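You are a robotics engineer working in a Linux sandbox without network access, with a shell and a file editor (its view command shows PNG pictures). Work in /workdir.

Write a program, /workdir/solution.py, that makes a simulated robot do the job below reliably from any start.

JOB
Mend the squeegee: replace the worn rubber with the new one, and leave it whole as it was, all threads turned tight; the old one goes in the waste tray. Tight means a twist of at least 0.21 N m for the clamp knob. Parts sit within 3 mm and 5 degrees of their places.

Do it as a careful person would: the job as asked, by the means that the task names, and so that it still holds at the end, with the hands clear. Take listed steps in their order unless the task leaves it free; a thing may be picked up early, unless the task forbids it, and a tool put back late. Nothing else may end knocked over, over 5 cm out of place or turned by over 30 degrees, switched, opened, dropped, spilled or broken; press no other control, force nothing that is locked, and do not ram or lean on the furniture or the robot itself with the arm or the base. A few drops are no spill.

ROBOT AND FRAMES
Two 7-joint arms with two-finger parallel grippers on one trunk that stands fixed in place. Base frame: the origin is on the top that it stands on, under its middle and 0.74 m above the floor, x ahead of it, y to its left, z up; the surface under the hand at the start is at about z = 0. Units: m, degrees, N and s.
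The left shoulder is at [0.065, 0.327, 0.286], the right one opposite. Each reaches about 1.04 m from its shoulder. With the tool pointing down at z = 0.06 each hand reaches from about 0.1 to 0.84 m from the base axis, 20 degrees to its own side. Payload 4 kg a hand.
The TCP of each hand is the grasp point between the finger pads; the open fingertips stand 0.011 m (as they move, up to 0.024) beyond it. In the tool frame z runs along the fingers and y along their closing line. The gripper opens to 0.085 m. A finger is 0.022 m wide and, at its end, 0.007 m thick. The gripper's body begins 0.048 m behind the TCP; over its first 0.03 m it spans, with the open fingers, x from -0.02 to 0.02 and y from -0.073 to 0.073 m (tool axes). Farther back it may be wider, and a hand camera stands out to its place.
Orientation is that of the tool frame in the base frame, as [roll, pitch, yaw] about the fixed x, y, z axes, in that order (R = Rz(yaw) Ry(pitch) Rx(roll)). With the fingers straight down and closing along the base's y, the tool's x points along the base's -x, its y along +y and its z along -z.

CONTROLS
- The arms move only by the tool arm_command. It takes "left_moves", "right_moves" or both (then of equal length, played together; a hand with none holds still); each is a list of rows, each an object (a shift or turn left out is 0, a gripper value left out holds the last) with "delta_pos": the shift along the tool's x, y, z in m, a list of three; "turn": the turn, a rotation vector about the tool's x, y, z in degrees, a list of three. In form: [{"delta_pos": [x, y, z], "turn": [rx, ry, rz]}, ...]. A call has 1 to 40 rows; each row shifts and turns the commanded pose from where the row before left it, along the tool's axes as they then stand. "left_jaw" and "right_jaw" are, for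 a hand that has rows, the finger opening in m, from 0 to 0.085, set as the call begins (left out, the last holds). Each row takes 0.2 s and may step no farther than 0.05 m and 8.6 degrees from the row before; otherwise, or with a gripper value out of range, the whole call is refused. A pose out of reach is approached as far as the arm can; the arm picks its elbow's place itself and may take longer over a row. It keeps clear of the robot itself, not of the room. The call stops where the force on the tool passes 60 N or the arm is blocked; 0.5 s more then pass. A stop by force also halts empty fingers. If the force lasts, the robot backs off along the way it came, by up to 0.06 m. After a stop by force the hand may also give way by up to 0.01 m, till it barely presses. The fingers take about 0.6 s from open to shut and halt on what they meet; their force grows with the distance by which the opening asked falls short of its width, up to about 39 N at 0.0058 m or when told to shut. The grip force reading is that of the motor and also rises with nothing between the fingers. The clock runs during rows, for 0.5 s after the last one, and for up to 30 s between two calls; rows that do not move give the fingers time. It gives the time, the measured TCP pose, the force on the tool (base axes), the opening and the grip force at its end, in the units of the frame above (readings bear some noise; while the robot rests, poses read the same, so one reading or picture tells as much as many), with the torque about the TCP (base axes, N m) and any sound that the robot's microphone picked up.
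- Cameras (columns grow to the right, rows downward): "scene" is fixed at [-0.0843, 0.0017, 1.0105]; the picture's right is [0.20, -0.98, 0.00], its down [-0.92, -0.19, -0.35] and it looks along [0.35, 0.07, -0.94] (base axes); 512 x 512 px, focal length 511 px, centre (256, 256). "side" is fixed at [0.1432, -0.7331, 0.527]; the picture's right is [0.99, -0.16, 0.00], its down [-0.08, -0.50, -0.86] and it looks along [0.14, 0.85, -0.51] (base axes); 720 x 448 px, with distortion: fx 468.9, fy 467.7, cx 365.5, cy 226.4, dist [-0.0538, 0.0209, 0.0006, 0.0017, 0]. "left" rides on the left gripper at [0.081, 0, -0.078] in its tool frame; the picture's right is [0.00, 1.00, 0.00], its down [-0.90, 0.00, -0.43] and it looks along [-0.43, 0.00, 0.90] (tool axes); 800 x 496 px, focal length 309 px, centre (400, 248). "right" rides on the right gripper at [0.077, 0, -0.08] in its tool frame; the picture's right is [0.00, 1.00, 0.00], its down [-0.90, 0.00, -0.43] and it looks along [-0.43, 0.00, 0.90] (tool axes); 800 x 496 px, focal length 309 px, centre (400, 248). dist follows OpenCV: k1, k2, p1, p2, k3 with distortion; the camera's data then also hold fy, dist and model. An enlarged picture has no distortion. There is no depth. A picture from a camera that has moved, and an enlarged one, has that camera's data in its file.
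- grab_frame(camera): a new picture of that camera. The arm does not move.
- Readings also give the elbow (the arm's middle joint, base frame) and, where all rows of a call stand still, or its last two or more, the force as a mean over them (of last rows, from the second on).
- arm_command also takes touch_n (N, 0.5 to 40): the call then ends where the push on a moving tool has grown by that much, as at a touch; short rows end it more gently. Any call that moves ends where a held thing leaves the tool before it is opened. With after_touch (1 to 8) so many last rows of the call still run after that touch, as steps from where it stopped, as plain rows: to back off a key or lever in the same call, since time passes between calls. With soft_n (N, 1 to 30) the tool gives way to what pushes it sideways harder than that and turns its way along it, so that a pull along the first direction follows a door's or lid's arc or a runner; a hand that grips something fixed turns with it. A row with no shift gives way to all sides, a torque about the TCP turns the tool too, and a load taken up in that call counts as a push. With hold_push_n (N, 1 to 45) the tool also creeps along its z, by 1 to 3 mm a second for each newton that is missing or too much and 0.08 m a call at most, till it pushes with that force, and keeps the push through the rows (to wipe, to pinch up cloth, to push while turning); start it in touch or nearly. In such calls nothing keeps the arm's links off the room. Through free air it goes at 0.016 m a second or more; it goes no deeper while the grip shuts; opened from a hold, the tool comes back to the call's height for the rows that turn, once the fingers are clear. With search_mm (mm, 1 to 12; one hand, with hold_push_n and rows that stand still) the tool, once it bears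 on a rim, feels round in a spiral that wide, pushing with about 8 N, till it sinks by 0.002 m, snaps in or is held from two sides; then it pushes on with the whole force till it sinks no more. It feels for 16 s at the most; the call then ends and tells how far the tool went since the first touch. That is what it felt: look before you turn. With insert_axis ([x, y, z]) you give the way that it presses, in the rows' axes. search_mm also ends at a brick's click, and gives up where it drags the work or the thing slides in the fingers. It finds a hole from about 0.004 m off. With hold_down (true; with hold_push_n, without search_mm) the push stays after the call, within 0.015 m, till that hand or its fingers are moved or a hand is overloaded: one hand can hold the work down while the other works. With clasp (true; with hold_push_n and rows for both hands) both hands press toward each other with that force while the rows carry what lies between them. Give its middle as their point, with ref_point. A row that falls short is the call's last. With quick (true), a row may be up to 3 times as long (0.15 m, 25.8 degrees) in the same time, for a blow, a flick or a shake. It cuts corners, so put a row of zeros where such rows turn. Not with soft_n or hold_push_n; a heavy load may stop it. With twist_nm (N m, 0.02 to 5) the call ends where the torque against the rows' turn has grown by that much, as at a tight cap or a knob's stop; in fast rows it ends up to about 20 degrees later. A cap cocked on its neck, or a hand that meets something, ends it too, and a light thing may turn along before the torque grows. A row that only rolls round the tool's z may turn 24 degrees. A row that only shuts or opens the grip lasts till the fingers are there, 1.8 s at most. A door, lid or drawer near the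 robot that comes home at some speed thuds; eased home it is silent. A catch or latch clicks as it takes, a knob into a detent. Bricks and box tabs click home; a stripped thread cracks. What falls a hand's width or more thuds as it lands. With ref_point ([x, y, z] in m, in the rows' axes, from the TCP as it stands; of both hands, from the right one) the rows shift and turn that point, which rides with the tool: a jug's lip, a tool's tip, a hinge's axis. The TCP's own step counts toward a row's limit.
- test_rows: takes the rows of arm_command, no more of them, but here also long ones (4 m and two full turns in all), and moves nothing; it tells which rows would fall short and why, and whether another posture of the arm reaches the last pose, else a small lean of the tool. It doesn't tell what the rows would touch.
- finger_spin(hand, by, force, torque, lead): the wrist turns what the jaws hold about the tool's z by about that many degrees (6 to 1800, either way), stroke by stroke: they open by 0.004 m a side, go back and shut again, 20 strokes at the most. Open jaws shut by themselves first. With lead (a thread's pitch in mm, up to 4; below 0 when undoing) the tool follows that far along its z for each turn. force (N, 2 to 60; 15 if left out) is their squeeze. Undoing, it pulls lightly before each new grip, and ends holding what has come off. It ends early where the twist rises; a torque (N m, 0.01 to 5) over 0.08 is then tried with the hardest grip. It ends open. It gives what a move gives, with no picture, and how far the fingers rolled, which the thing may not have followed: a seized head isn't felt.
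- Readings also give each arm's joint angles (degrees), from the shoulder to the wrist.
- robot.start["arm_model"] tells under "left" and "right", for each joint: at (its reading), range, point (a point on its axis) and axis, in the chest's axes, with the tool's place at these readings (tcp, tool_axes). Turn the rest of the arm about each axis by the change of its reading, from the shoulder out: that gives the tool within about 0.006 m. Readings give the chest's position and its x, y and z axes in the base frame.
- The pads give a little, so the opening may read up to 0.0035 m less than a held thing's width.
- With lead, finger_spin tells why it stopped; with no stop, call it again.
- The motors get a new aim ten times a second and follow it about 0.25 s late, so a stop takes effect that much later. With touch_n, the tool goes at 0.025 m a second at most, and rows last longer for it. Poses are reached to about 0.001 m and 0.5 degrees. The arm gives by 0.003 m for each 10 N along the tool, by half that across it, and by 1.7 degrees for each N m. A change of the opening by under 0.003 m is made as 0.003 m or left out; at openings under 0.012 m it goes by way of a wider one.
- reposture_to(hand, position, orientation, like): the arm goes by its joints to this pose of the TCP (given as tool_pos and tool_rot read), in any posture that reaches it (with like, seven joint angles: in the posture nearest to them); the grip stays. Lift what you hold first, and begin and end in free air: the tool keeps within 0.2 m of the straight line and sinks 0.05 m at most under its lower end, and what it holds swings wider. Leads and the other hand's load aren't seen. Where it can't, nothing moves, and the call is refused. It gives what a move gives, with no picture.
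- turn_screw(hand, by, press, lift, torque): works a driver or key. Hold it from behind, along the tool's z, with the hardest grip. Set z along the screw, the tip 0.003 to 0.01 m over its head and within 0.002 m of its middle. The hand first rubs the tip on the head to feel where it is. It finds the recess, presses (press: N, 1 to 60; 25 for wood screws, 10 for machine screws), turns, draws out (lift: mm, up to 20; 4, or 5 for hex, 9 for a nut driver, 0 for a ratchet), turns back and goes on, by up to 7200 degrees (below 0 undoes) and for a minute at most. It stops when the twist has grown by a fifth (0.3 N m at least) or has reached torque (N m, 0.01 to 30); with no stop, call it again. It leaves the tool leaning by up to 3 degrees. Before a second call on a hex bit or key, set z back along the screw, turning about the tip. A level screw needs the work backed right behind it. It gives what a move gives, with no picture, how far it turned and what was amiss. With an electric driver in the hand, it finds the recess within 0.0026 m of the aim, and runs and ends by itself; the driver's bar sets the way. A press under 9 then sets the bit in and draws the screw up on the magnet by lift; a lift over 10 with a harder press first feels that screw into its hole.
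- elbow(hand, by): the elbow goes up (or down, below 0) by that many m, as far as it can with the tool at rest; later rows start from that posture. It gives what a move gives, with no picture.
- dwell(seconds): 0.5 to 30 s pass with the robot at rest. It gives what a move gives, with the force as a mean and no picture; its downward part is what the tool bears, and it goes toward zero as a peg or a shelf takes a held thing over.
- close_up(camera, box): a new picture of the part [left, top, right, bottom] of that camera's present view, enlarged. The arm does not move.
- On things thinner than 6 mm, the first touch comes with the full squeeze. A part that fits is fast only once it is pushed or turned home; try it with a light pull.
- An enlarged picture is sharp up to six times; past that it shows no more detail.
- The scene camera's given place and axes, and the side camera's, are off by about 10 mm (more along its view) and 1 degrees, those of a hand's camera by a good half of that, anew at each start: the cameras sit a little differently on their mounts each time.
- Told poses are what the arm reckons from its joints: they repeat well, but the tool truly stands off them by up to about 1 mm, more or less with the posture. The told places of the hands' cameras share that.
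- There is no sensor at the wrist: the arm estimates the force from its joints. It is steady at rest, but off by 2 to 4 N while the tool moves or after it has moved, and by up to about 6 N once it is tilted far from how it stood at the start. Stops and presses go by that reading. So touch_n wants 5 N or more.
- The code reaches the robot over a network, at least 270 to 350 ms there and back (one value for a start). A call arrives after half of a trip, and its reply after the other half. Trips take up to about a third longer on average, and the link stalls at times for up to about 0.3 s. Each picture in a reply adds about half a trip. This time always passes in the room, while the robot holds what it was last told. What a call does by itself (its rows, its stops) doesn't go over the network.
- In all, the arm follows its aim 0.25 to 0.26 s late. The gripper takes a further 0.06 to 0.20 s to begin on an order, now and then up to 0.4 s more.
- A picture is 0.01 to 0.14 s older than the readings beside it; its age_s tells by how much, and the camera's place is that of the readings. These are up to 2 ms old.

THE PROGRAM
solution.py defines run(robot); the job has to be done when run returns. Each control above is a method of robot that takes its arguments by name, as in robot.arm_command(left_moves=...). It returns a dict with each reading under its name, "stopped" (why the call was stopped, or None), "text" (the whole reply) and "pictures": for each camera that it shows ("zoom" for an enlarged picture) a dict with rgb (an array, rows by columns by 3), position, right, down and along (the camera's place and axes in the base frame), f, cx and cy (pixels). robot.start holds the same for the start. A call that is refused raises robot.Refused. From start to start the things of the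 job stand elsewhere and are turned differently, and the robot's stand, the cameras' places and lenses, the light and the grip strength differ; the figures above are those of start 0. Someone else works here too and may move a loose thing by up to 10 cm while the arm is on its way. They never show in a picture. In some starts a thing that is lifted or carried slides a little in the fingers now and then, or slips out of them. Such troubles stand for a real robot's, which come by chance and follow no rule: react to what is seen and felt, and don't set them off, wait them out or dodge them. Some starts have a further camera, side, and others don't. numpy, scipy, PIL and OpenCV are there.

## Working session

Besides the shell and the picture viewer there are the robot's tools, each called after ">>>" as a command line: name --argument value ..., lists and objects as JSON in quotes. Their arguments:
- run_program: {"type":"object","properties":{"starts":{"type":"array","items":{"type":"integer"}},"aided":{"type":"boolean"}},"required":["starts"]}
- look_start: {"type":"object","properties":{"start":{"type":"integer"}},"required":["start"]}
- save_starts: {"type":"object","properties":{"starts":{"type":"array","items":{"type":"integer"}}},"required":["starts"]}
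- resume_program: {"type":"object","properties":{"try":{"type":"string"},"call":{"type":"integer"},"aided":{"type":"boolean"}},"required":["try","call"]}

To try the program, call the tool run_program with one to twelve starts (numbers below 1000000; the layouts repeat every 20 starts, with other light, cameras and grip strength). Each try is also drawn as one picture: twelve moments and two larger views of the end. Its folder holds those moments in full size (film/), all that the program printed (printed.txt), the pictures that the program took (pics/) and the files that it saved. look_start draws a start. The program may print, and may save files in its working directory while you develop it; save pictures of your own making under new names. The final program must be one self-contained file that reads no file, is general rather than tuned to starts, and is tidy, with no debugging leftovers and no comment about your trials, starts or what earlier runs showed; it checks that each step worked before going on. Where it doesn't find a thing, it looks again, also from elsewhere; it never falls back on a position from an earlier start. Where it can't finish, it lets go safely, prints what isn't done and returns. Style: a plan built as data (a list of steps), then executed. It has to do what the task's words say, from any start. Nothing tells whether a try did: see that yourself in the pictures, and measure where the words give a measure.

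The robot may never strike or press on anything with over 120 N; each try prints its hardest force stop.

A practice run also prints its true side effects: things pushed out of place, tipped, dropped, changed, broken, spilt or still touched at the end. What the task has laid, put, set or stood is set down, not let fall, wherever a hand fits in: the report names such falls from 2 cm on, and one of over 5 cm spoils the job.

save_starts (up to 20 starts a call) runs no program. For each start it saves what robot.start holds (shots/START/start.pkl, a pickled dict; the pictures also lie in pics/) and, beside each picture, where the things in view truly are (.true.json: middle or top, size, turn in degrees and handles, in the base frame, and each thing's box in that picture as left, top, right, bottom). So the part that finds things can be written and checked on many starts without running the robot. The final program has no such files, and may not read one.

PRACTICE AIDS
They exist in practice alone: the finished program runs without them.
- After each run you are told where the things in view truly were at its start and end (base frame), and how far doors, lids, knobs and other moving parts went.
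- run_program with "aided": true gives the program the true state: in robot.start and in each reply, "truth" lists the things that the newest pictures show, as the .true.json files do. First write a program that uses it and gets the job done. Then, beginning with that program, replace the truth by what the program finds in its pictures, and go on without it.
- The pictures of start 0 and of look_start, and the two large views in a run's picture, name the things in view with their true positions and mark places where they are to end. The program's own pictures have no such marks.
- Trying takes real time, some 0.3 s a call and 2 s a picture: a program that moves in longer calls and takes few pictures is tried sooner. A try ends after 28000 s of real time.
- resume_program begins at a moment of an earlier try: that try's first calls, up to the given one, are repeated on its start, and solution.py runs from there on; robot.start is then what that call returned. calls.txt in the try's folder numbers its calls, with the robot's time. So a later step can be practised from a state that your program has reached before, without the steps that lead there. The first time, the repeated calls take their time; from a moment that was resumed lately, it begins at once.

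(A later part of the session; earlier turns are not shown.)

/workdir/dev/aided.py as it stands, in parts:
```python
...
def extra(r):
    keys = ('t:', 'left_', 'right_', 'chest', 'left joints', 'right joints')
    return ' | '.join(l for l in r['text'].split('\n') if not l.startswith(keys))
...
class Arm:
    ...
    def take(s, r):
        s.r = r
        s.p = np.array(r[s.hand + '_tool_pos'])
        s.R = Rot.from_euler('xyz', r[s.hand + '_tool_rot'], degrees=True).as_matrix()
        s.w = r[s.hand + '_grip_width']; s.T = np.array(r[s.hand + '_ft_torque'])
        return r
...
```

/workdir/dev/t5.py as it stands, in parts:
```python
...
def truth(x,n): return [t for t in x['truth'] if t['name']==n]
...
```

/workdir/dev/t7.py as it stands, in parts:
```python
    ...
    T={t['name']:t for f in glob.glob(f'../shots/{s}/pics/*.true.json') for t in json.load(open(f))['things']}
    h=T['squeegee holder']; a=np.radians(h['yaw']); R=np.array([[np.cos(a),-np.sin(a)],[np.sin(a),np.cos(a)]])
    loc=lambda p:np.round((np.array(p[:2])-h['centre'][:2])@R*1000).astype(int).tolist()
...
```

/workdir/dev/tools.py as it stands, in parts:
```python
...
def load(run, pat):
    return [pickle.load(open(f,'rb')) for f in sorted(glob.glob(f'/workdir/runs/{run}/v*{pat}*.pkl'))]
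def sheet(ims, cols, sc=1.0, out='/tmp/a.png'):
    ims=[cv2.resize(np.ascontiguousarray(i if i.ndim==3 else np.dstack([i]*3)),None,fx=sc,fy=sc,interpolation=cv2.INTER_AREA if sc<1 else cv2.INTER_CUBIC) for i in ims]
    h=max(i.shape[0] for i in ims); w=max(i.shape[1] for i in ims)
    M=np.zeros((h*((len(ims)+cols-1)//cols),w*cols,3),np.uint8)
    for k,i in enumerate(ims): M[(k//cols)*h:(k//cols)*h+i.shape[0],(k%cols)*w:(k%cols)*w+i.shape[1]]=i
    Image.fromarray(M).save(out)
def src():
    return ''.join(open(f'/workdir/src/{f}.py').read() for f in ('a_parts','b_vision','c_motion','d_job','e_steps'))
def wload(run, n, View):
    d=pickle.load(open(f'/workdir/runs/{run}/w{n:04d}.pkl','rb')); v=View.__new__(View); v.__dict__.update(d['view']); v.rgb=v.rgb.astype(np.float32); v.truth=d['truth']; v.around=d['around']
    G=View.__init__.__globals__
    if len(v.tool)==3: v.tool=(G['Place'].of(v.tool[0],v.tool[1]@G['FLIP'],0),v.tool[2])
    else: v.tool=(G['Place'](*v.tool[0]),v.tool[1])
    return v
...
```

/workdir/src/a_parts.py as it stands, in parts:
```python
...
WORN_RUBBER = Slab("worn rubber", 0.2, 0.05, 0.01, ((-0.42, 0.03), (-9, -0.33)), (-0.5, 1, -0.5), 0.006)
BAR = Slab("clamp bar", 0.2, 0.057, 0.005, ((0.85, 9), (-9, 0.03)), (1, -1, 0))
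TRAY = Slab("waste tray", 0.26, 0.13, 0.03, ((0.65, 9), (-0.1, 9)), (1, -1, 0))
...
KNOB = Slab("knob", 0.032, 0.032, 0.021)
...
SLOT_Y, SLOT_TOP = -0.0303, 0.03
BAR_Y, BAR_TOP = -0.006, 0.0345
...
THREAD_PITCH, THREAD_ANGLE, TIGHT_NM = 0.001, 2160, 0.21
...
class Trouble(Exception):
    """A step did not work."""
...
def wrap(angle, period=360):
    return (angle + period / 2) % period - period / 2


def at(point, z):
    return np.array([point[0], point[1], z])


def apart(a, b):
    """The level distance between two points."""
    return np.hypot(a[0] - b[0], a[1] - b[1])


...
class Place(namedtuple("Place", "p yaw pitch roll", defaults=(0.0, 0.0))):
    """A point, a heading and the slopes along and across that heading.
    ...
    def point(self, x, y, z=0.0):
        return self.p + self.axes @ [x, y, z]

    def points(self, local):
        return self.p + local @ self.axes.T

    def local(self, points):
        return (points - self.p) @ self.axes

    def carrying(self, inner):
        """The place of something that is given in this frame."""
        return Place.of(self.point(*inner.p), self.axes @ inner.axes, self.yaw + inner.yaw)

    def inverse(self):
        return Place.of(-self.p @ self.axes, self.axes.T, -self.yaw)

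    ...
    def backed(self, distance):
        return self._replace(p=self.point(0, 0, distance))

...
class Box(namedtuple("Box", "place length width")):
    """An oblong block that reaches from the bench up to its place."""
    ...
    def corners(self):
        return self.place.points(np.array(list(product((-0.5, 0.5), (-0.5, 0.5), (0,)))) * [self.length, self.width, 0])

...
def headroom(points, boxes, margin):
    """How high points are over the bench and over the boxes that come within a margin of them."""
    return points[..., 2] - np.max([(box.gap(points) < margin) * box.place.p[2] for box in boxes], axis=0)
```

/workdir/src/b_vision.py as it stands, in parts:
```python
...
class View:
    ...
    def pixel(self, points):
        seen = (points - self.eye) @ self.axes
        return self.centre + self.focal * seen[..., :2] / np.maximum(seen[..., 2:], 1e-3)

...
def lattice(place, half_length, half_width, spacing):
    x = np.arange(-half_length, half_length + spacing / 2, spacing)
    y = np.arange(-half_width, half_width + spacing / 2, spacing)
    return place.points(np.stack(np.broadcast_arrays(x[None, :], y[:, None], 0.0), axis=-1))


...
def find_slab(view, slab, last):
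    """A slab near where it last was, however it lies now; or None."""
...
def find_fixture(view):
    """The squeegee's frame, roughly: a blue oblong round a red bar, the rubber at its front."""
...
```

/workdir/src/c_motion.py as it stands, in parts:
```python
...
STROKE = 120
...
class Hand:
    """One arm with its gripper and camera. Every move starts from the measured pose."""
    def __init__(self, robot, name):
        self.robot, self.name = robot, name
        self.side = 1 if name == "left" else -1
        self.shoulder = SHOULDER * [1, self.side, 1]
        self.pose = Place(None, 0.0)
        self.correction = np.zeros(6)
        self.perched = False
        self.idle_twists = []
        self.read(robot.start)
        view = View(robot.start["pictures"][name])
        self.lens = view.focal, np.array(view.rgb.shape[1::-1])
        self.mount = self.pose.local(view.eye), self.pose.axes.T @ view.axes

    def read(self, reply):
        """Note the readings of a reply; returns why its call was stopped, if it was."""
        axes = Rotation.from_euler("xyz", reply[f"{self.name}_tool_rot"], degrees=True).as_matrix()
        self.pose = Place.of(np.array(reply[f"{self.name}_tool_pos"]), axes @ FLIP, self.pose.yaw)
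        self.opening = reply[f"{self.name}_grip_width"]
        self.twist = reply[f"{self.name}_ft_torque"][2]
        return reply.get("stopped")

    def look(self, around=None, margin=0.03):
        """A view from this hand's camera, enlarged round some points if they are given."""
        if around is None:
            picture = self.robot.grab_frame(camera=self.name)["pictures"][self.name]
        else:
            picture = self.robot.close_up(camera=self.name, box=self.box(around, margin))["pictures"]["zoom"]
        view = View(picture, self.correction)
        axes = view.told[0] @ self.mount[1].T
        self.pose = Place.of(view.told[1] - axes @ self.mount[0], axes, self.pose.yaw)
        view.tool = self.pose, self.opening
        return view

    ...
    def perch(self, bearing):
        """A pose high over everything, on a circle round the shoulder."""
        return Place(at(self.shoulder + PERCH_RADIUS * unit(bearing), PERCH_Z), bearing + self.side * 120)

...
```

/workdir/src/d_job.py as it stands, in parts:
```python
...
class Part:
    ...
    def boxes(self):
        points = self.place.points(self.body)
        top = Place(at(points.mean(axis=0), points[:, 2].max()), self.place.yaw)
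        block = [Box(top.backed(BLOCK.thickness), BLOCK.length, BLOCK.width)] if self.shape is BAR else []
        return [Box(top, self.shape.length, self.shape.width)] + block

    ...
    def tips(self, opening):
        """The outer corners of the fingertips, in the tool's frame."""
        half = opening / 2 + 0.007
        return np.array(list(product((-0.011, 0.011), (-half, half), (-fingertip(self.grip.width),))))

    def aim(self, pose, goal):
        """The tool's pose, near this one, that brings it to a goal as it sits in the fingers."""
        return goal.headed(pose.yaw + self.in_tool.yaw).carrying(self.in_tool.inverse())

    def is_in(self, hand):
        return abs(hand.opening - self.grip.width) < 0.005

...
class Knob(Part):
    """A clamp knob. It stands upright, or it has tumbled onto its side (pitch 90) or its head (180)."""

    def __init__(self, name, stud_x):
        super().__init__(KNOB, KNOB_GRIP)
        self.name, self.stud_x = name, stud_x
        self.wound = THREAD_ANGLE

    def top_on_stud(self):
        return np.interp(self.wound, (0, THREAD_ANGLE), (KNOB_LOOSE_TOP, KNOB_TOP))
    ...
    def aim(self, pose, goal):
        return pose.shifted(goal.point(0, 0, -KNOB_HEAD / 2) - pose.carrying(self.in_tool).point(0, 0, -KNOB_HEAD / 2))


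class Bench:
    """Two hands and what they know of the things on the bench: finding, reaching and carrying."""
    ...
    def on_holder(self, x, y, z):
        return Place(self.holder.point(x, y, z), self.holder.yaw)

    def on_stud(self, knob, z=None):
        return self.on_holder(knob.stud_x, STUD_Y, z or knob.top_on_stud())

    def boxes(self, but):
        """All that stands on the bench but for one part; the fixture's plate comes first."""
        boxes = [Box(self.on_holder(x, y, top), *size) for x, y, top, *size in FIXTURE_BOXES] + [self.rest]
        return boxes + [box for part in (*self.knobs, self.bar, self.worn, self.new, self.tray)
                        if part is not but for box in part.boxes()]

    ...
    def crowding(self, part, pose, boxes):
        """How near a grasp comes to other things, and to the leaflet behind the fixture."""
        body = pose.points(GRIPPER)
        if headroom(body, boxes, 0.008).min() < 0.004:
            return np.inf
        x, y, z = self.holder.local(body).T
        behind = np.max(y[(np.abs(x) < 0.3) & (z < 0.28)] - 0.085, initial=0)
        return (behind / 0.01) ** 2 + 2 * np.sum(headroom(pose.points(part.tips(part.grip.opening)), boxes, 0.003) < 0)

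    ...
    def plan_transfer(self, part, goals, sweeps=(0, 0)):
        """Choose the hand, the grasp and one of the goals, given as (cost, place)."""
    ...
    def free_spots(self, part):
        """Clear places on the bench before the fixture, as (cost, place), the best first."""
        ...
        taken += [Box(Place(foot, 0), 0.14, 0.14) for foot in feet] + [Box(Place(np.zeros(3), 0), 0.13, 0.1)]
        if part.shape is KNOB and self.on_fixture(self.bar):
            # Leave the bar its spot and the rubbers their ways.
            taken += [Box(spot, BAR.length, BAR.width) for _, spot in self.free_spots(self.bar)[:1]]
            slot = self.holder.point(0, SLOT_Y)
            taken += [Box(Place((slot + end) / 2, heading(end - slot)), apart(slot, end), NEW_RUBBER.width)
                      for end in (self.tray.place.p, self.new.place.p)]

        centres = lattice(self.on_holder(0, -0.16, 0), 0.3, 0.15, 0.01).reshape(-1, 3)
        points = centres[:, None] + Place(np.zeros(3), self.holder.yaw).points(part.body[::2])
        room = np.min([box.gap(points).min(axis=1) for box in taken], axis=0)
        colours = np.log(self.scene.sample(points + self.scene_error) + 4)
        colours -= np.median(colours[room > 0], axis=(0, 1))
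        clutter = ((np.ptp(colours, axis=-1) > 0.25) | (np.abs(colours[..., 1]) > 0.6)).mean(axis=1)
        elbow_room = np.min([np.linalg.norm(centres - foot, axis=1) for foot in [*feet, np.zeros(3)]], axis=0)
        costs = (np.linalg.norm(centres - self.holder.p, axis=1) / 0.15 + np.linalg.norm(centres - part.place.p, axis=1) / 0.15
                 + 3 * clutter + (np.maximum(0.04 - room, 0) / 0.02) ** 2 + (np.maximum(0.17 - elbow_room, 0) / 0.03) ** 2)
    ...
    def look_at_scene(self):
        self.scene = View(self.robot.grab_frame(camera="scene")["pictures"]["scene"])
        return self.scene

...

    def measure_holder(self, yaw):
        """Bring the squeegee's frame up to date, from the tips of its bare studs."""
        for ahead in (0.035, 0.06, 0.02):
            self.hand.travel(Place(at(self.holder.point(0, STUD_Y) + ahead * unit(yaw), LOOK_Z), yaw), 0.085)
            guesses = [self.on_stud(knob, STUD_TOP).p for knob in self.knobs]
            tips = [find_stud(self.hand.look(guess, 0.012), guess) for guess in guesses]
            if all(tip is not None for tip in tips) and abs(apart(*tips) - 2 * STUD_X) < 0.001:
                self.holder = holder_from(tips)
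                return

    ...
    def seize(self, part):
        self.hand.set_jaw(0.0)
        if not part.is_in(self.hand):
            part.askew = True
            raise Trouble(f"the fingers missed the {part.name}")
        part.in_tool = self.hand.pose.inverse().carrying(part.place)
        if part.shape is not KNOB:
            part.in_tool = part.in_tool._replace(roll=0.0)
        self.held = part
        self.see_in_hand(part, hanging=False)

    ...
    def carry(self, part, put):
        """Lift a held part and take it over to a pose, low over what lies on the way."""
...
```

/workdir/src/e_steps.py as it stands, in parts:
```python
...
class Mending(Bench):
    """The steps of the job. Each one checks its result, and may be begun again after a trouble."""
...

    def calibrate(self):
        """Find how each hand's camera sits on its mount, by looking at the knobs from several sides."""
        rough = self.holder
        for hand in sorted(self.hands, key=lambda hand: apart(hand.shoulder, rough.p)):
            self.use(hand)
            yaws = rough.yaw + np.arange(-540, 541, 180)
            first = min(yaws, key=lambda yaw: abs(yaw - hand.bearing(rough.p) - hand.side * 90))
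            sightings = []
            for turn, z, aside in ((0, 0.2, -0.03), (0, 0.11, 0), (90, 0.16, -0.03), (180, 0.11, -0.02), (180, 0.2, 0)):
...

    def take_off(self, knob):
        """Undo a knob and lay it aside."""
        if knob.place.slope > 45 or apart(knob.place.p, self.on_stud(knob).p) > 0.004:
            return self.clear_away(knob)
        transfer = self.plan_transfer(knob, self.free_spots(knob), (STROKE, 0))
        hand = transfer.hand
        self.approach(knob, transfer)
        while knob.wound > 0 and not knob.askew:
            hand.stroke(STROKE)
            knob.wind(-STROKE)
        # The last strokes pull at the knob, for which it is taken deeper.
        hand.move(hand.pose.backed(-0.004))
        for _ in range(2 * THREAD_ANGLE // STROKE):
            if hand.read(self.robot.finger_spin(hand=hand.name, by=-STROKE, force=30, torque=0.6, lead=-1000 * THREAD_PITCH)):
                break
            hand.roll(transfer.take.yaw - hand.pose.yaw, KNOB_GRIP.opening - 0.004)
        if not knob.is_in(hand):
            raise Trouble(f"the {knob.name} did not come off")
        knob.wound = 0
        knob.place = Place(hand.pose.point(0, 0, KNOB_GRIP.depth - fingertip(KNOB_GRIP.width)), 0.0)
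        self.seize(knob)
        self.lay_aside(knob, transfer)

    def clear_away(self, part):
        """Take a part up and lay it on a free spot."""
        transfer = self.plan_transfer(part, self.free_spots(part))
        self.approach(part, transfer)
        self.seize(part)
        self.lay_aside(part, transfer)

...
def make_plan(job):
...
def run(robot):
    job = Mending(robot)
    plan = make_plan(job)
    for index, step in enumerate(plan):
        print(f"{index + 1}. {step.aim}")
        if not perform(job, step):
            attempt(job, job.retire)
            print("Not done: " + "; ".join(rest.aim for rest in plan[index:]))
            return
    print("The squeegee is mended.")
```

```bash
cd /workdir; python3 - <<'E'
s=open('/workdir/src/e_steps.py').read()
s=s.replace('''            return self.clear_away(knob)
        transfer''','''            knob.wound = 0
            return self.clear_away(knob)
        transfer''')
s=s.replace('''            if hand.read(self.robot.finger_spin(hand=hand.name, by=-STROKE, force=30, torque=0.6, lead=-1000 * THREAD_PITCH)):
                break
''','''            reply = self.robot.finger_spin(hand=hand.name, by=-STROKE, force=30, torque=0.6, lead=-1000 * THREAD_PITCH)
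            stopped = hand.read(reply)
            if stopped:
                break
''').replace('''        if not knob.is_in(hand):
            raise Trouble(f"the {knob.name} did not come off")''','''        if "come off" not in str(stopped) or not knob.is_in(hand):
            raise Trouble(f"the {knob.name} did not come off")''')
open('/workdir/src/e_steps.py','w').write(s)
s=open('/workdir/src/c_motion.py').read()
s=s.replace("self.idle_twists = []","self.idle_twists = [0.0]")
open('/workdir/src/c_motion.py','w').write(s)
E
cat > dev/harness.py <<'E'


# ==== DEV HARNESS ====
import time as _time, pickle as _pickle, traceback as _tb, builtins as _b, io as _io, zlib as _zlib, base64 as _b64
np.set_printoptions(precision=1, suppress=True, linewidth=200)
_log = open('log.txt', 'w')
_S = dict(t=0, truth={}, n=0, step=0)
_RESUME = None
_TEST = None
def L(*a):
    _b.print(f"[{_S['t']:.0f} #{_S['n']}]", *a, file=_log, flush=True)
def print(*a):
    L('##', *a)
    if str(a[0]).startswith(('  ', 'Not', 'The')): _b.print(f"[{_S['t']:.0f} s, step {_S['step']}]", *a)
def _truth(part, place):
    name = 'clamp knob' if part.shape is KNOB else part.name
    ts = _S['truth'].get(name)
    return ts and min(ts, key=lambda t: apart(t['centre'], place.p))
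def _err(part, place=None):
    place = place or part.place
    t = _truth(part, place)
    s = f"{part.name} at {place.p * 1e3} ypr {place.yaw:.1f} {place.pitch:.1f} {place.roll:.1f}" + ' ASKEW' * part.askew
    c = place.point(0, 0, {KNOB: -.0105, BAR: .0055, TRAY: -.015}.get(part.shape, -.005))
    return s if not t else s + f" ERR {(c - t['centre']) * 1e3} {wrap(place.yaw - t['yaw'], 180):.1f} tilt {t.get('tilt')}"
class _Robot:
    def __init__(s, r): s.r, s.start, s.Refused = r, r.start, r.Refused
    def __getattr__(s, name):
        def call(**k):
            try: rep = getattr(s.r, name)(**k)
            except s.r.Refused as e:
                L('REFUSED', name, e); raise
            _S['n'] += 1; _S['t'] = rep.get('t', _S['t'])
            if rep.get('truth'):
                for n in {t['name'] for t in rep['truth']}: _S['truth'][n] = [t for t in rep['truth'] if t['name'] == n and 'centre' in t]
            extra = ' | '.join(l for l in rep['text'].split('\n') if not l.startswith(('t:', 'left_', 'right_', 'chest', 'left joints', 'right joints')))
            extra = extra.replace("the force on the tool changed by as much as was asked; the commanded pose now lies on the row's line, as far along as the tool got", 'touch')
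            if extra and name not in ('grab_frame', 'close_up') and 'every row is in reach' not in extra: L('  >', name, extra[:260])
            return rep
        return call
def _wrap(cls, name, after):
    old = getattr(cls, name)
    def new(self, *a, **k):
        r = old(self, *a, **k)
        try: after(self, r, *a, **k)
        except Exception as e: L('log error', name, repr(e))
        return r
    setattr(cls, name, new)
def _save(hand, view, *a, **k):
    keep = dict(view.__dict__); keep['rgb'] = view.rgb.astype(np.uint8); keep['tool'] = (tuple(view.tool[0]), view.tool[1])
    _pickle.dump(dict(view=keep, truth=_S['truth'], around=a), open(f"w{_S['n']:04d}.pkl", 'wb'))
_holder = lambda s: (s.holder.p * 1e3, f'{s.holder.yaw:.2f}', [(t['centre'], t['yaw']) for t in _S['truth'].get('squeegee holder', [])])
_off = lambda h, pose: ((h.pose.p - pose.p) * 1e3, np.subtract(h.pose[1:], pose[1:]))
_wrap(Hand, 'look', _save)
_wrap(Hand, 'settle', lambda h, r, pose: L('  settle', *_off(h, pose)))
_wrap(Hand, 'lower', lambda h, r, pose, *a: L('  lower', *_off(h, pose)))
_wrap(Bench, 'sight', lambda s, r, part: L('  sight', _err(part) if r else part.name + ' NONE'))
_wrap(Bench, 'spot', lambda s, r, part, *a: L('  spot', _err(part) if r else part.name + ' NONE'))
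_wrap(Bench, 'see_in_hand', lambda s, r, part, **k: L(f'  in hand w={s.hand.opening}', part.in_tool.p * 1e3, np.array(part.in_tool[1:]), _err(part, s.hand.pose.carrying(part.in_tool))))
_wrap(Bench, 'choose', lambda s, r, *a: L(f'  choose {r.hand.name} cost {r.cost:.1f}', *[(np.round(p.p * 1e3).tolist(), *[round(float(v)) for v in p[1:]]) for p in (r.take, r.put)]))
_wrap(Bench, 'measure_holder', lambda s, r, *a: L('  holder', *_holder(s)))
_wrap(Mending, 'calibrate', lambda s, r: L('  cal', *_holder(s), [h.correction * 1e3 for h in s.hands], s.scene_error * 1e3))
_old_stud = find_stud
def find_stud(view, near, *a):
    r = _old_stud(view, near, *a); L('  stud', *([None] if r is None else (r * 1e3, (r - near) * 1e3))); return r
_old_roll = Hand.roll
def _roll(h, angle, jaw=None, rise=0.0):
    _old_roll(h, angle, jaw, rise)
    if jaw is None or jaw == 0:
        ks = _S['truth'].get('clamp knob'); k = ks and min(ks, key=lambda t: apart(t['centre'], h.pose.p))
        _S.setdefault('rolls', []).append((round(angle, 1), h.twist, h.opening, k and k['yaw']))
Hand.roll = _roll
def _rolls(s, r, *a):
    L('  rolls', ' '.join(f'{a:g}:{t:.2f}:{w * 1e3:.1f}:{y}' for a, t, w, y in _S.pop('rolls', [])))
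_wrap(Mending, 'tighten', _rolls); _wrap(Mending, 'take_off', _rolls)
class _P(_pickle.Pickler):
    def persistent_id(s, o):
        if isinstance(o, _Robot): return ('robot',)
        if isinstance(o, (type, Slab, Grip)):
            for k, v in globals().items():
                if v is o and not k.startswith('_'): return ('g', k)
class _U(_pickle.Unpickler):
    def persistent_load(s, i): return _S['robot'] if i[0] == 'robot' else globals()[i[1]]
def _dump(job):
    f = _io.BytesIO(); rgb = job.scene and job.scene.rgb
    if job.scene: job.scene.rgb = rgb.astype(np.uint8)
    _P(f).dump((job, _S['step'], _S['n']))
    if job.scene: job.scene.rgb = rgb
    open(f"state{_S['n']:04d}.z", 'wb').write(_zlib.compress(f.getvalue()))
_old_attempt = attempt
def attempt(job, action, *arguments):
    if action.__name__ != 'let_go': _dump(job); L('  state', _S['step'], action.__name__)
    return _old_attempt(job, action, *arguments)
_old_perform = perform
def perform(job, step):
    _S['step'] += 1
    return _old_perform(job, step)
_run = run
def run(robot):
    t0 = _time.time(); _S['robot'] = robot = _Robot(robot)
    try:
        if _RESUME:
            job, step, _S['n'] = _U(_io.BytesIO(_zlib.decompress(_b64.b64decode(_RESUME)))).load()
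            job.scene.rgb = job.scene.rgb.astype(np.float32); _S['step'] = step - 1
            if _TEST: _TEST(job)
            else:
                for s in make_plan(job)[step - 1:]:
                    print(s.aim)
                    if not perform(job, s): print('Not done', s.aim); break
        elif _TEST: _TEST(Mending(robot))
        else: _run(robot)
    except Exception:
        L(_tb.format_exc()); _b.print(_tb.format_exc())
    _b.print('real', round(_time.time() - t0), 'robot', _S['t'])
E
cat > build.sh <<'E'
#!/bin/bash
# build.sh [dev [state-file|-] [test-file]]
cd /workdir; cat src/a_parts.py src/b_vision.py src/c_motion.py src/d_job.py src/e_steps.py > solution.py
[ "$1" = dev ] && cat dev/harness.py >> solution.py
[ -n "$2" ] && [ "$2" != - ] && echo "_RESUME = '$(base64 -w0 $2)'" >> solution.py
[ -n "$3" ] && cat $3 >> solution.py
python3 -m py_compile solution.py && wc -l solution.py
E
cat > dev/t6.py <<'E'
from tools import *
import json, time
exec(src())
np.set_printoptions(precision=2,suppress=True,linewidth=170)
class Mock:
    Refused=KeyError
    def __init__(s,d): s.start=d
    def grab_frame(s,camera): return s.start
Hand.can_reach=lambda s,p:True
Bench.retire=lambda s:None
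paths=[]
def move(h,*poses,**k): h.pose=poses[-1]; paths.append(poses)
Hand.move=move
ims=[]
for s in range(20):
    d=pickle.load(open(f'../shots/{s}/start.pkl','rb')); T={t['name']:t for f in glob.glob(f'../shots/{s}/pics/*.true.json') for t in json.load(open(f))['things']}
    j=Mending(Mock(d)); h=T['squeegee holder']; j.holder=Place(at(h['centre'],0),h['yaw']); j.look_at_scene(); j.scene_error=find_fixture(j.scene).p-j.holder.p
    j.hands=[hand for hand in j.both if j.holder.local(hand.shoulder)[1]<0.1]
    for hand in j.both: hand.pose=hand.perch(hand.side*75)
    for k in j.knobs: k.place=j.on_stud(k)
    j.bar.place=j.on_holder(0,BAR_Y,BAR_TOP); j.worn.place=j.on_holder(0,SLOT_Y,SLOT_TOP)
    j.new.place=Place(at(T['new rubber']['centre'],.024),T['new rubber']['yaw']); j.rest=Box(j.new.place.backed(-.01),.17,.07); j.tray.place=Place(at(T['waste']['top'],.03),T['waste']['yaw'])
    im=d['pictures']['scene']['rgb'].copy(); out=[]; t0=time.time()
    def note(t,part):
        out.append(f"{t.hand.name[0]}{t.cost:.1f}({t.take.yaw:.0f}>{t.put.yaw:.0f}/{t.take.pitch:.0f})"); t.hand.pose=t.take
        part.in_tool=t.take.inverse().carrying(part.place); j.carry(part,part.aim(t.put,t.goal))
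        if s in (0,18): print('   ',part.name,[round(1e3*(p.carrying(part.in_tool).p[2]-part.shape.thickness)) for p in paths[-2]+paths[-1]])
        part.place=t.goal
    try:
        for part,sw in ((j.knobs[0],(120,0)),(j.knobs[1],(120,0)),(j.bar,(0,0))):
            t=j.plan_transfer(part,j.free_spots(part),sw); note(t,part); part.wound=0
            c=j.scene.pixel(part.boxes()[0].corners[[0,1,3,2]]+j.scene_error); cv2.polylines(im,[c.astype(np.int32)],True,(255,255,0),1)
        note(j.plan_transfer(j.worn,[(0,j.tray.place.backed(-.016))]),j.worn)
        note(j.plan_transfer(j.new,[(0,j.on_holder(0,SLOT_Y,SLOT_TOP))]),j.new)
        note(j.plan_transfer(j.bar,[(0,j.on_holder(0,BAR_Y,BAR_TOP))]),j.bar)
        for k in j.knobs:
            keep=k.place; rs=[]
            for yaw in range(0,360,45):
                k.place=Place(at(keep.p,.015),yaw,90)
                try: t=j.plan_transfer(k,j.free_spots(k)); rs.append(f'{t.cost:.0f}/{t.tilt}')
                except Trouble: rs.append('X')
            if k is j.knobs[0]: out.append('T['+' '.join(rs)+']')
            k.place=keep
            note(j.plan_transfer(k,[(0,j.on_stud(k))],(0,-120)),k)
    except Trouble as e: out.append(str(e))
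    print(s,*out,round(time.time()-t0,1)); ims.append(im[100:])
sheet(ims,5,0.75)
E
cd dev; python3 t6.py
```

```text
    first knob [59, 59, 59, 50, 44, 44, 44, 44, 41, 41, 41, 29, 17, 10, 10, 10, 10, 10, 10, 10, 10, 10]
    second knob [59, 59, 59, 59, 50, 44, 44, 44, 44, 41, 41, 41, 41, 32, 20, 10, 10, 10, 10, 10, 10, 10]
    clamp bar [59, 59, 47, 41, 41, 41, 41, 41, 29, 17]
    worn rubber [41, 41, 41, 41, 41, 41, 41, 41, 41, 41, 41, 41, 41, 41, 41, 41, 41, 41, 41, 40, 40, 40]
    new rubber [24, 24, 29, 41, 41, 41, 41, 41, 41, 41, 41, 41, 41, 41, 41, 41, 41, 41, 41, 41, 41]
    clamp bar [17, 29, 41, 41, 41, 41, 41, 47, 59, 59]
    first knob [10, 10, 10, 10, 10, 10, 17, 29, 41, 41, 41, 45, 45, 47, 59, 59]
    second knob [10, 10, 10, 10, 17, 29, 41, 41, 41, 45, 45, 47, 59, 59, 59]
0 r3.2(-120>0/0) r4.1(-120>0/0) r2.1(-90>-90/0) l16.4(90>100/0) r7.5(-66>-90/28) r0.0(-90>-90/0) T[2/-25 2/-25 2/-25 2/-25 2/-25 3/-25 4/-25 5/-25] r0.2(0>0/0) l0.1(120>120/0) 6.2
1 r2.6(-120>0/0) r3.3(-120>0/0) r2.1(-90>-90/0) r16.0(-90>-109/28) r7.4(-113>-90/28) r0.0(-90>-90/0) T[2/-25 2/-25 2/-25 2/-25 3/-25 4/-25 2/-25 3/-25] r0.2(0>0/0) l0.2(120>120/0) 6.9
2 r3.2(-120>0/0) r3.9(-120>0/0) r2.1(-90>-90/0) r15.3(-90>-85/28) r7.4(-112>-90/28) r0.0(-90>-90/0) T[3/-25 2/-25 2/-25 2/-25 3/-25 3/-25 4/-25 4/-25] r0.2(0>0/0) l0.2(120>120/0) 6.7
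3 r2.7(-120>0/0) r3.3(-120>0/0) r2.1(-90>-90/0) l15.7(90>84/28) l7.6(101>90/28) l0.2(90>90/0) T[3/-25 5/-25 4/-5 3/-25 3/-25 4/-25 3/-25 3/-25] r0.2(0>0/0) r0.0(0>0/0) 5.3
4 r2.6(-120>0/0) r3.6(-120>0/0) r2.1(-90>-90/0) r16.0(-90>-58/28) r11.4(-54>-90/10) r0.0(-90>-90/0) T[2/-25 2/-25 3/-25 3/-25 3/-25 2/-25 2/-25 3/-25] l0.4(120>120/0) l0.0(120>120/0) 6.9
5 r2.6(-120>0/0) r3.3(-120>0/0) r2.1(-90>-90/0) l15.6(90>71/28) l7.4(68>90/28) l0.0(90>90/0) T[2/-25 2/-25 2/-25 2/-25 3/-25 4/-25 2/-25 3/-25] r0.2(0>0/0) l0.1(120>120/0) 6.7
6 r3.0(-120>0/0) r2.9(-120>0/0) r2.1(-90>-90/0) l15.7(90>63/28) l7.6(61>90/28) l0.0(90>90/0) T[2/-25 2/-25 3/-25 2/-25 3/-25 4/-25 3/-25 3/-25] r0.2(0>0/0) l0.1(120>120/0) 6.7
7 r5.5(-260>-140/0) r8.3(-260>-140/0) r2.1(-180>-180/0) r19.9(-180>-203/35) r8.2(-170>-180/0) r0.0(-180>-180/0) T[2/-25 3/-25 6/-5 4/-25 4/-25 8/-25 7/-25 3/-25] r2.8(-140>-140/0) r3.8(-140>-140/0) 4.8
8 r2.7(-120>0/0) r3.3(-120>0/0) r2.1(-90>-90/0) r15.3(-90>-71/28) r7.5(-115>-90/28) r0.0(-90>-90/0) T[2/-25 3/-15 3/-15 2/-25 3/-25 4/-25 2/-25 3/-25] r0.2(0>0/0) l0.2(120>120/0) 6.9
9 r3.2(-120>0/0) r3.3(-120>0/0) r2.1(-90>-90/0) l15.4(90>101/28) r7.3(-104>-90/28) r0.0(-90>-90/0) T[3/-25 3/-25 2/-25 2/-25 2/-25 2/-25 2/-25 3/-25] l0.1(120>120/0) l0.0(120>120/0) 5.9
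10 r2.6(-120>0/0) r3.9(-120>0/0) r2.1(-90>-90/0) l15.6(90>89/28) r7.2(-82>-90/28) r0.0(-90>-90/0) T[2/-25 2/-25 2/-25 3/-25 4/-25 5/-25 2/-25 3/-25] r0.2(0>0/0) r0.0(0>0/0) 5.7
11 r2.9(-120>0/0) l2.9(0>120/0) l1.9(90>90/0) r16.6(-90>-78/28) r7.3(-99>-90/28) r0.0(-90>-90/0) T[4/-5 3/-25 3/-25 4/-25 5/-25 2/-25 2/-25 3/-25] l0.1(120>120/0) l0.0(120>120/0) 5.3
12 r2.6(-120>0/0) r4.1(-120>0/0) r2.1(-90>-90/0) r15.1(-90>-87/28) r7.8(-127>-90/28) r0.0(-90>-90/0) T[2/-25 2/-25 3/-25 3/-25 3/-25 2/-25 2/-25 3/-25] l0.2(120>120/0) l0.0(120>120/0) 6.9
13 r2.9(-120>0/0) r4.6(-120>0/0) l2.3(90>90/0) l15.4(90>79/28) r8.3(-96>-90/0) l0.0(90>90/0) T[5/-5 4/-25 4/-25 5/-25 5/-25 6/-25 2/-25 3/-25] r0.2(0>0/0) l0.3(100>100/0) 5.3
14 r2.8(-120>0/0) r4.2(-120>0/0) l4.0(90>90/0) l18.4(90>91/10) r18.0(-80>-90/0) l0.0(90>90/0) T[3/-25 2/-25 3/-25 3/-25 4/-25 5/-25 5/-25 6/-25] r0.2(0>0/0) r0.2(0>0/0) 5.7
15 r2.9(-120>0/0) l2.9(0>120/0) l1.9(90>90/0) l18.7(90>123/28) r8.5(-70>-90/0) r0.0(-90>-90/0) T[3/-25 2/-25 3/-25 2/-25 3/-25 2/-25 3/-25 3/-25] r0.2(0>0/0) l0.0(120>120/0) 5.0
16 l3.3(0>120/0) l3.0(0>120/0) r2.2(-90>-90/0) l17.1(90>58/0) r7.0(-92>-90/28) r0.0(-90>-90/0) T[3/-25 5/-25 3/-25 3/-25 3/-25 3/-25 3/-25 2/-25] l0.2(120>120/0) l0.0(120>120/0) 6.0
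17 r2.6(-120>0/0) r4.0(-120>0/0) r2.1(-90>-90/0) l15.4(90>96/28) r8.2(-77>-90/0) r0.0(-90>-90/0) T[2/-25 2/-25 3/-25 3/-25 4/-25 2/-25 2/-25 3/-25] r0.2(0>0/0) r0.0(0>0/0) 5.1
    first knob [59, 59, 59, 59, 59, 50, 44, 45, 44, 44, 44, 41, 41, 41, 41, 41, 41, 41, 29, 17, 10, 10]
    second knob [59, 59, 59, 59, 47, 44, 45, 44, 44, 44, 44, 44, 41, 41, 41, 41, 41, 41, 32, 20, 10, 10]
    clamp bar [59, 59, 47, 41, 41, 41, 41, 41, 29, 17]
    worn rubber [47, 59, 59, 59, 59, 59, 59, 59, 59, 59, 59, 59, 59, 50, 50, 50, 41, 41, 41, 41, 40, 40, 40, 40, 40, 40]
    new rubber [24, 24, 24, 24, 29, 41, 41, 41, 41, 41, 41, 41, 41, 41, 41, 41, 41, 46, 58, 48, 48, 41, 41]
    clamp bar [17, 29, 41, 41, 41, 41, 41, 47, 59, 59]
    first knob [10, 17, 29, 41, 41, 41, 44, 44, 47, 59, 59, 59]
    second knob [10, 21, 32, 41, 41, 41, 44, 44, 47, 59, 59, 59]
18 r2.6(-120>0/0) l2.9(0>120/0) l1.9(90>90/0) r105.5(-90>-58/10) r7.1(-86>-90/28) r0.0(-90>-90/0) T[2/-25 2/-25 2/-25 3/-25 3/-25 4/-25 2/-25 3/-25] r0.2(0>0/0) l0.1(120>120/0) 5.5
19 r3.2(-120>0/0) r3.6(-120>0/0) r2.1(-90>-90/0) l15.6(90>109/28) l7.6(61>90/28) l0.0(90>90/0) T[2/-25 2/-25 3/-25 2/-25 3/-25 2/-25 2/-25 3/-25] r0.2(0>0/0) l0.1(120>120/0) 5.6
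```

View /tmp/a.png

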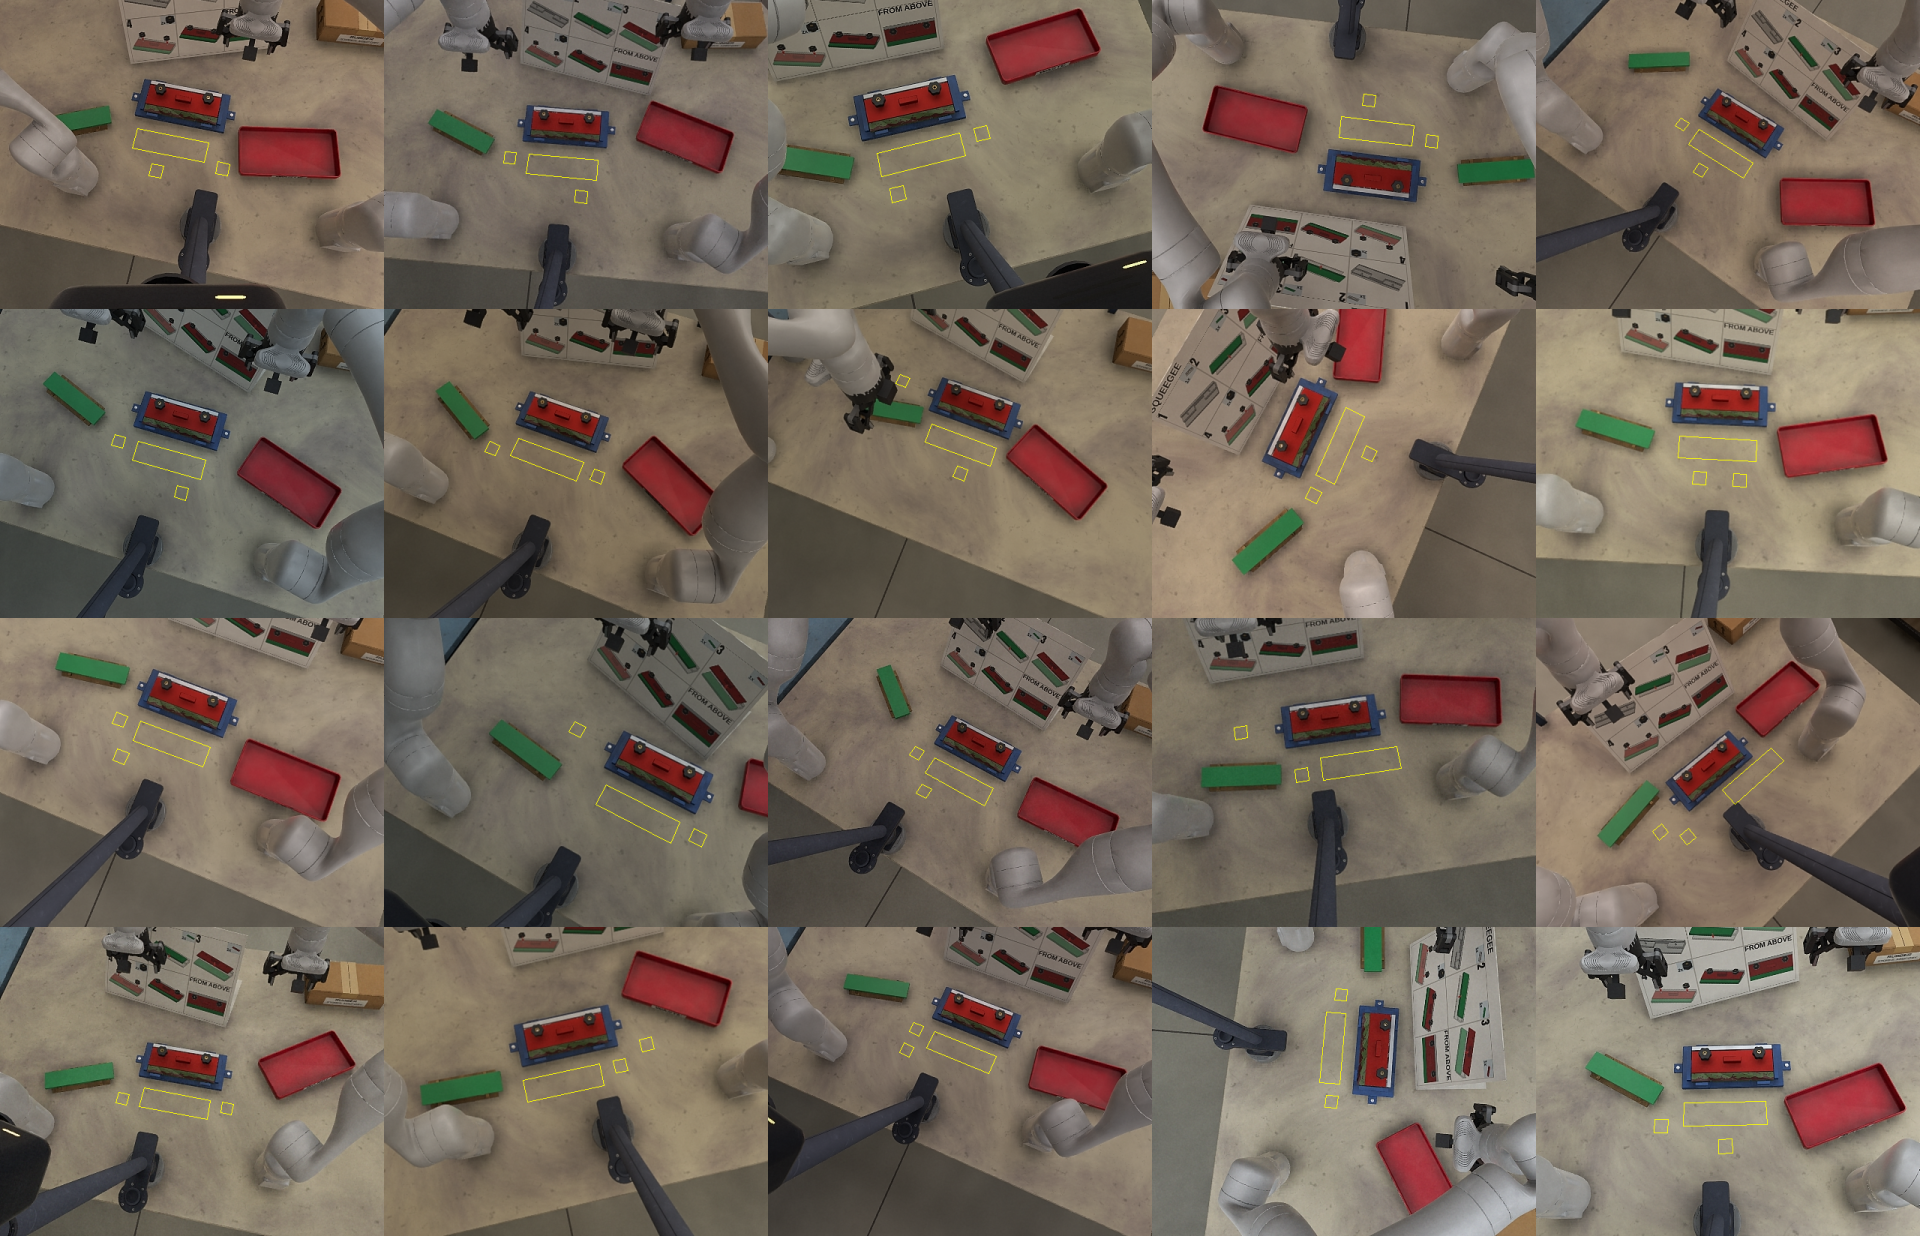

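```bash
cd /workdir; python3 - <<'E'
s=open('/workdir/src/d_job.py').read()
s=s.replace("(np.abs(x) < 0.3) & (z < 0.28)","(np.abs(x) < 0.2) & (z < 0.28)")
s=s.replace("2 * np.sum(headroom(pose.points(part.tips(part.grip.opening)), boxes, 0.003) < 0)","6 * (headroom(pose.points(part.tips(part.grip.opening)), boxes, 0.003).min() < 0)")
s=s.replace("lattice(self.on_holder(0, -0.16, 0), 0.3, 0.15, 0.01)","lattice(self.on_holder(0, -0.19, 0), 0.3, 0.15, 0.01)")
open('/workdir/src/d_job.py','w').write(s)
E
cd dev; python3 t6.py | grep -v '^  ' | sed 's/T\[.*\]//'
cat > t8.py <<'E'
from tools import *
import time
exec(src())
np.set_printoptions(precision=1,suppress=True,linewidth=170)
def test(run,n,slab,level,dyaw=0,d=(0,0,0)):
    v=wload(run,n,View); t=v.truth[slab.name][0]; c=np.array(t['centre'])
    t0=time.time(); p=find_slab(v,slab,Place(at(c+d,level),t['yaw']+dyaw))
    print(run,n,slab.name,'tilt',t['tilt'],None if p is None else ((p.point(0,0,{BAR:.0055,TRAY:-.015}.get(slab,-.005))-c)*1e3,np.array([wrap(p.yaw-t['yaw'],180),p.pitch,p.roll])),round(time.time()-t0,2))
for n in (228,235): test('011_start0',n,WORN_RUBBER,.03)
for n in (247,251,255,262,266,273,277): test('011_start0',n,WORN_RUBBER,.01,5,(.01,.02,0))
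for n in (193,199,203,211): test('011_start0',n,BAR,.03 if n<210 else .005,3,(.003,.002,0))
for n in (167,174,182,186,200): test('011_start7',n,BAR,.03 if n<180 else .005,3,(.003,.002,0))
for n in (224,243,258): test('011_start0',n,TRAY,.03,2,(.01,.01,0))
E
python3 t8.py
```

```text
0 r3.2(-120>0/0) r4.1(-120>0/0) r2.1(-90>-90/0) l12.4(90>100/0) r8.5(-66>-90/20) r0.0(-90>-90/0)  r0.2(0>0/0) l0.1(120>120/0) 6.1
1 r2.6(-120>0/0) r3.3(-120>0/0) r2.1(-90>-90/0) r12.3(-90>-109/0) r7.4(-113>-90/10) r0.0(-90>-90/0)  r0.2(0>0/0) l0.2(120>120/0) 6.3
2 r3.2(-120>0/0) r3.9(-120>0/0) r2.1(-90>-90/0) r12.1(-90>-85/0) r6.5(-112>-90/0) r0.0(-90>-90/0)  r0.2(0>0/0) l0.2(120>120/0) 6.2
3 r2.7(-120>0/0) r3.3(-120>0/0) r2.1(-90>-90/0) l12.4(90>84/0) l7.8(101>90/10) l0.2(90>90/0)  r0.2(0>0/0) r0.0(0>0/0) 5.5
4 r2.6(-120>0/0) r3.6(-120>0/0) r2.1(-90>-90/0) r14.8(-90>-58/20) l6.8(126>90/0) l0.0(90>90/0)  l0.3(120>120/0) l0.0(120>120/0) 6.6
5 r2.6(-120>0/0) r3.3(-120>0/0) r2.1(-90>-90/0) l13.6(90>71/10) l7.5(68>90/10) l0.0(90>90/0)  r0.2(0>0/0) l0.1(120>120/0) 5.5
6 r3.0(-120>0/0) r2.9(-120>0/0) r2.1(-90>-90/0) l12.7(90>63/0) l8.7(61>90/20) l0.0(90>90/0)  r0.2(0>0/0) l0.1(120>120/0) 6.7
7 r5.8(-260>-140/0) r8.3(-260>-140/0) r2.1(-180>-180/0) r19.9(-180>-203/35) r6.2(-170>-180/0) r0.0(-180>-180/0)  r2.8(-140>-140/0) r3.8(-140>-140/0) 4.9
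8 r2.7(-120>0/0) r3.3(-120>0/0) r2.1(-90>-90/0) l12.6(90>109/0) l8.4(65>90/10) l0.0(90>90/0)  r0.2(0>0/0) l0.1(120>120/0) 6.3
9 r3.2(-120>0/0) r3.3(-120>0/0) r2.1(-90>-90/0) l12.4(90>101/0) r6.3(-104>-90/0) r0.0(-90>-90/0)  l0.1(120>120/0) l0.0(120>120/0) 6.4
10 r2.6(-120>0/0) r3.9(-120>0/0) r2.1(-90>-90/0) l12.3(90>89/0) r6.3(-82>-90/0) r0.0(-90>-90/0)  r0.2(0>0/0) r0.0(0>0/0) 6.2
11 r3.0(-120>0/0) l2.9(0>120/0) l1.9(90>90/0) r12.4(-90>-78/0) r6.2(-99>-90/0) r0.0(-90>-90/0)  l0.1(120>120/0) l0.0(120>120/0) 5.9
12 r2.6(-120>0/0) r4.1(-120>0/0) r2.1(-90>-90/0) r14.1(-90>-87/20) r6.9(-127>-90/0) r0.0(-90>-90/0)  l0.2(120>120/0) l0.0(120>120/0) 7.0
13 r3.4(-120>0/0) r4.6(-120>0/0) l2.3(90>90/0) l13.4(90>79/10) r6.3(-96>-90/0) l0.0(90>90/0)  r0.2(0>0/0) l0.3(100>100/0) 5.6
14 r2.8(-120>0/0) r4.2(-120>0/0) l4.0(90>90/0) l13.0(90>91/10) r6.4(-80>-90/0) l0.0(90>90/0)  r0.2(0>0/0) r0.2(0>0/0) 5.9
15 r2.9(-120>0/0) l2.9(0>120/0) l1.9(90>90/0) r12.8(-90>-57/0) r6.4(-70>-90/0) r0.0(-90>-90/0)  r0.2(0>0/0) l0.1(120>120/0) 5.0
16 l3.3(0>120/0) l3.0(0>120/0) r2.2(-90>-90/0) r14.0(-90>-122/0) r7.1(-92>-90/10) r0.0(-90>-90/0)  l0.0(120>120/0) l0.0(120>120/0) 6.1
17 r2.6(-120>0/0) r4.0(-120>0/0) r2.1(-90>-90/0) l14.3(90>96/10) r6.2(-77>-90/0) r0.0(-90>-90/0)  r0.2(0>0/0) r0.0(0>0/0) 5.2
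18 r2.6(-120>0/0) l2.9(0>120/0) l1.9(90>90/0) r12.8(-90>-58/0) r7.1(-86>-90/10) r0.0(-90>-90/0)  r0.2(0>0/0) l0.1(120>120/0) 5.7
19 r3.2(-120>0/0) r3.6(-120>0/0) r2.1(-90>-90/0) l12.6(90>109/0) l6.8(61>90/0) l0.0(90>90/0)  r0.2(0>0/0) l0.1(120>120/0) 5.8
011_start0 228 worn rubber tilt 0 (array([-0.4,  0.8, -2.1]), array([0.2, 1.1, 0.1])) 0.04
011_start0 235 worn rubber tilt 0 (array([ 0.4,  0.4, -6.6]), array([-0.1, -0.4, -0.2])) 0.03
011_start0 247 worn rubber tilt 2 (array([ 0.2,  1.2, -2.6]), array([ 1. ,  0.7, -5.4])) 0.09
011_start0 251 worn rubber tilt 2 (array([  0.3,  20.9, -12.1]), array([-0.4, -5.1,  0.6])) 0.05
011_start0 255 worn rubber tilt 2 (array([  2.9,   0.2, -24.6]), array([  8.5,  23. , -11.4])) 0.04
011_start0 262 worn rubber tilt 2 (array([  0.5,  20.3, -14.1]), array([-0.2, -4.1,  0.5])) 0.05
011_start0 266 worn rubber tilt 2 (array([-0.5,  1.1, -3.9]), array([0.5, 0.3, 0.1])) 0.06
011_start0 273 worn rubber tilt 2 (array([ -0.2,  24.7, -11.5]), array([-0.7, -7.3,  1. ])) 0.04
011_start0 277 worn rubber tilt 2 (array([  3.6,  10.7, -40.5]), array([ 5.4, 20.2, -6.6])) 0.06
011_start0 193 clamp bar tilt 0 (array([ 0.2,  0.3, -0.4]), array([-0.1, -0.4, -0.9])) 0.02
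011_start0 199 clamp bar tilt 0 (array([-0.4,  0.3, -0.2]), array([-0.1, -0.2,  0.2])) 0.02
011_start0 203 clamp bar tilt 0 (array([ 0.4, -0.2, -0.9]), array([-0.1, -0.3,  0.3])) 0.02
011_start0 211 clamp bar tilt 0 (array([-0. , -0.2, -1.3]), array([ 0. , -0.4,  0.2])) 0.03
011_start7 167 clamp bar tilt 0 (array([ 1. ,  0.6, -0.6]), array([0.1, 0.3, 0.1])) 0.03
011_start7 174 clamp bar tilt 0 (array([ 0.8,  0.1, -0.5]), array([ 0.1,  0.2, -0.7])) 0.03
011_start7 182 clamp bar tilt 177 (array([-0.9, -1. , 14.5]), array([ 0.3, -3.1,  3.1])) 0.05
011_start7 186 clamp bar tilt 177 (array([-0.3, -0.5, 13.6]), array([-0. , -2.7,  1.3])) 0.05
011_start7 200 clamp bar tilt 180 (array([ 0.9,  0.8, 14.5]), array([-0.2,  0.2, -4.7])) 0.03
011_start0 224 waste tray tilt 0 (array([-1.3,  0.7, -0.8]), array([-0.1,  0. , -0. ])) 0.06
011_start0 243 waste tray tilt 0 (array([-0.8,  0.9, -0. ]), array([ 0., -0., -0.])) 0.04
011_start0 258 waste tray tilt 0 (array([-0.7,  0.9, -0. ]), array([ 0.1, -0. , -0. ])) 0.03
```

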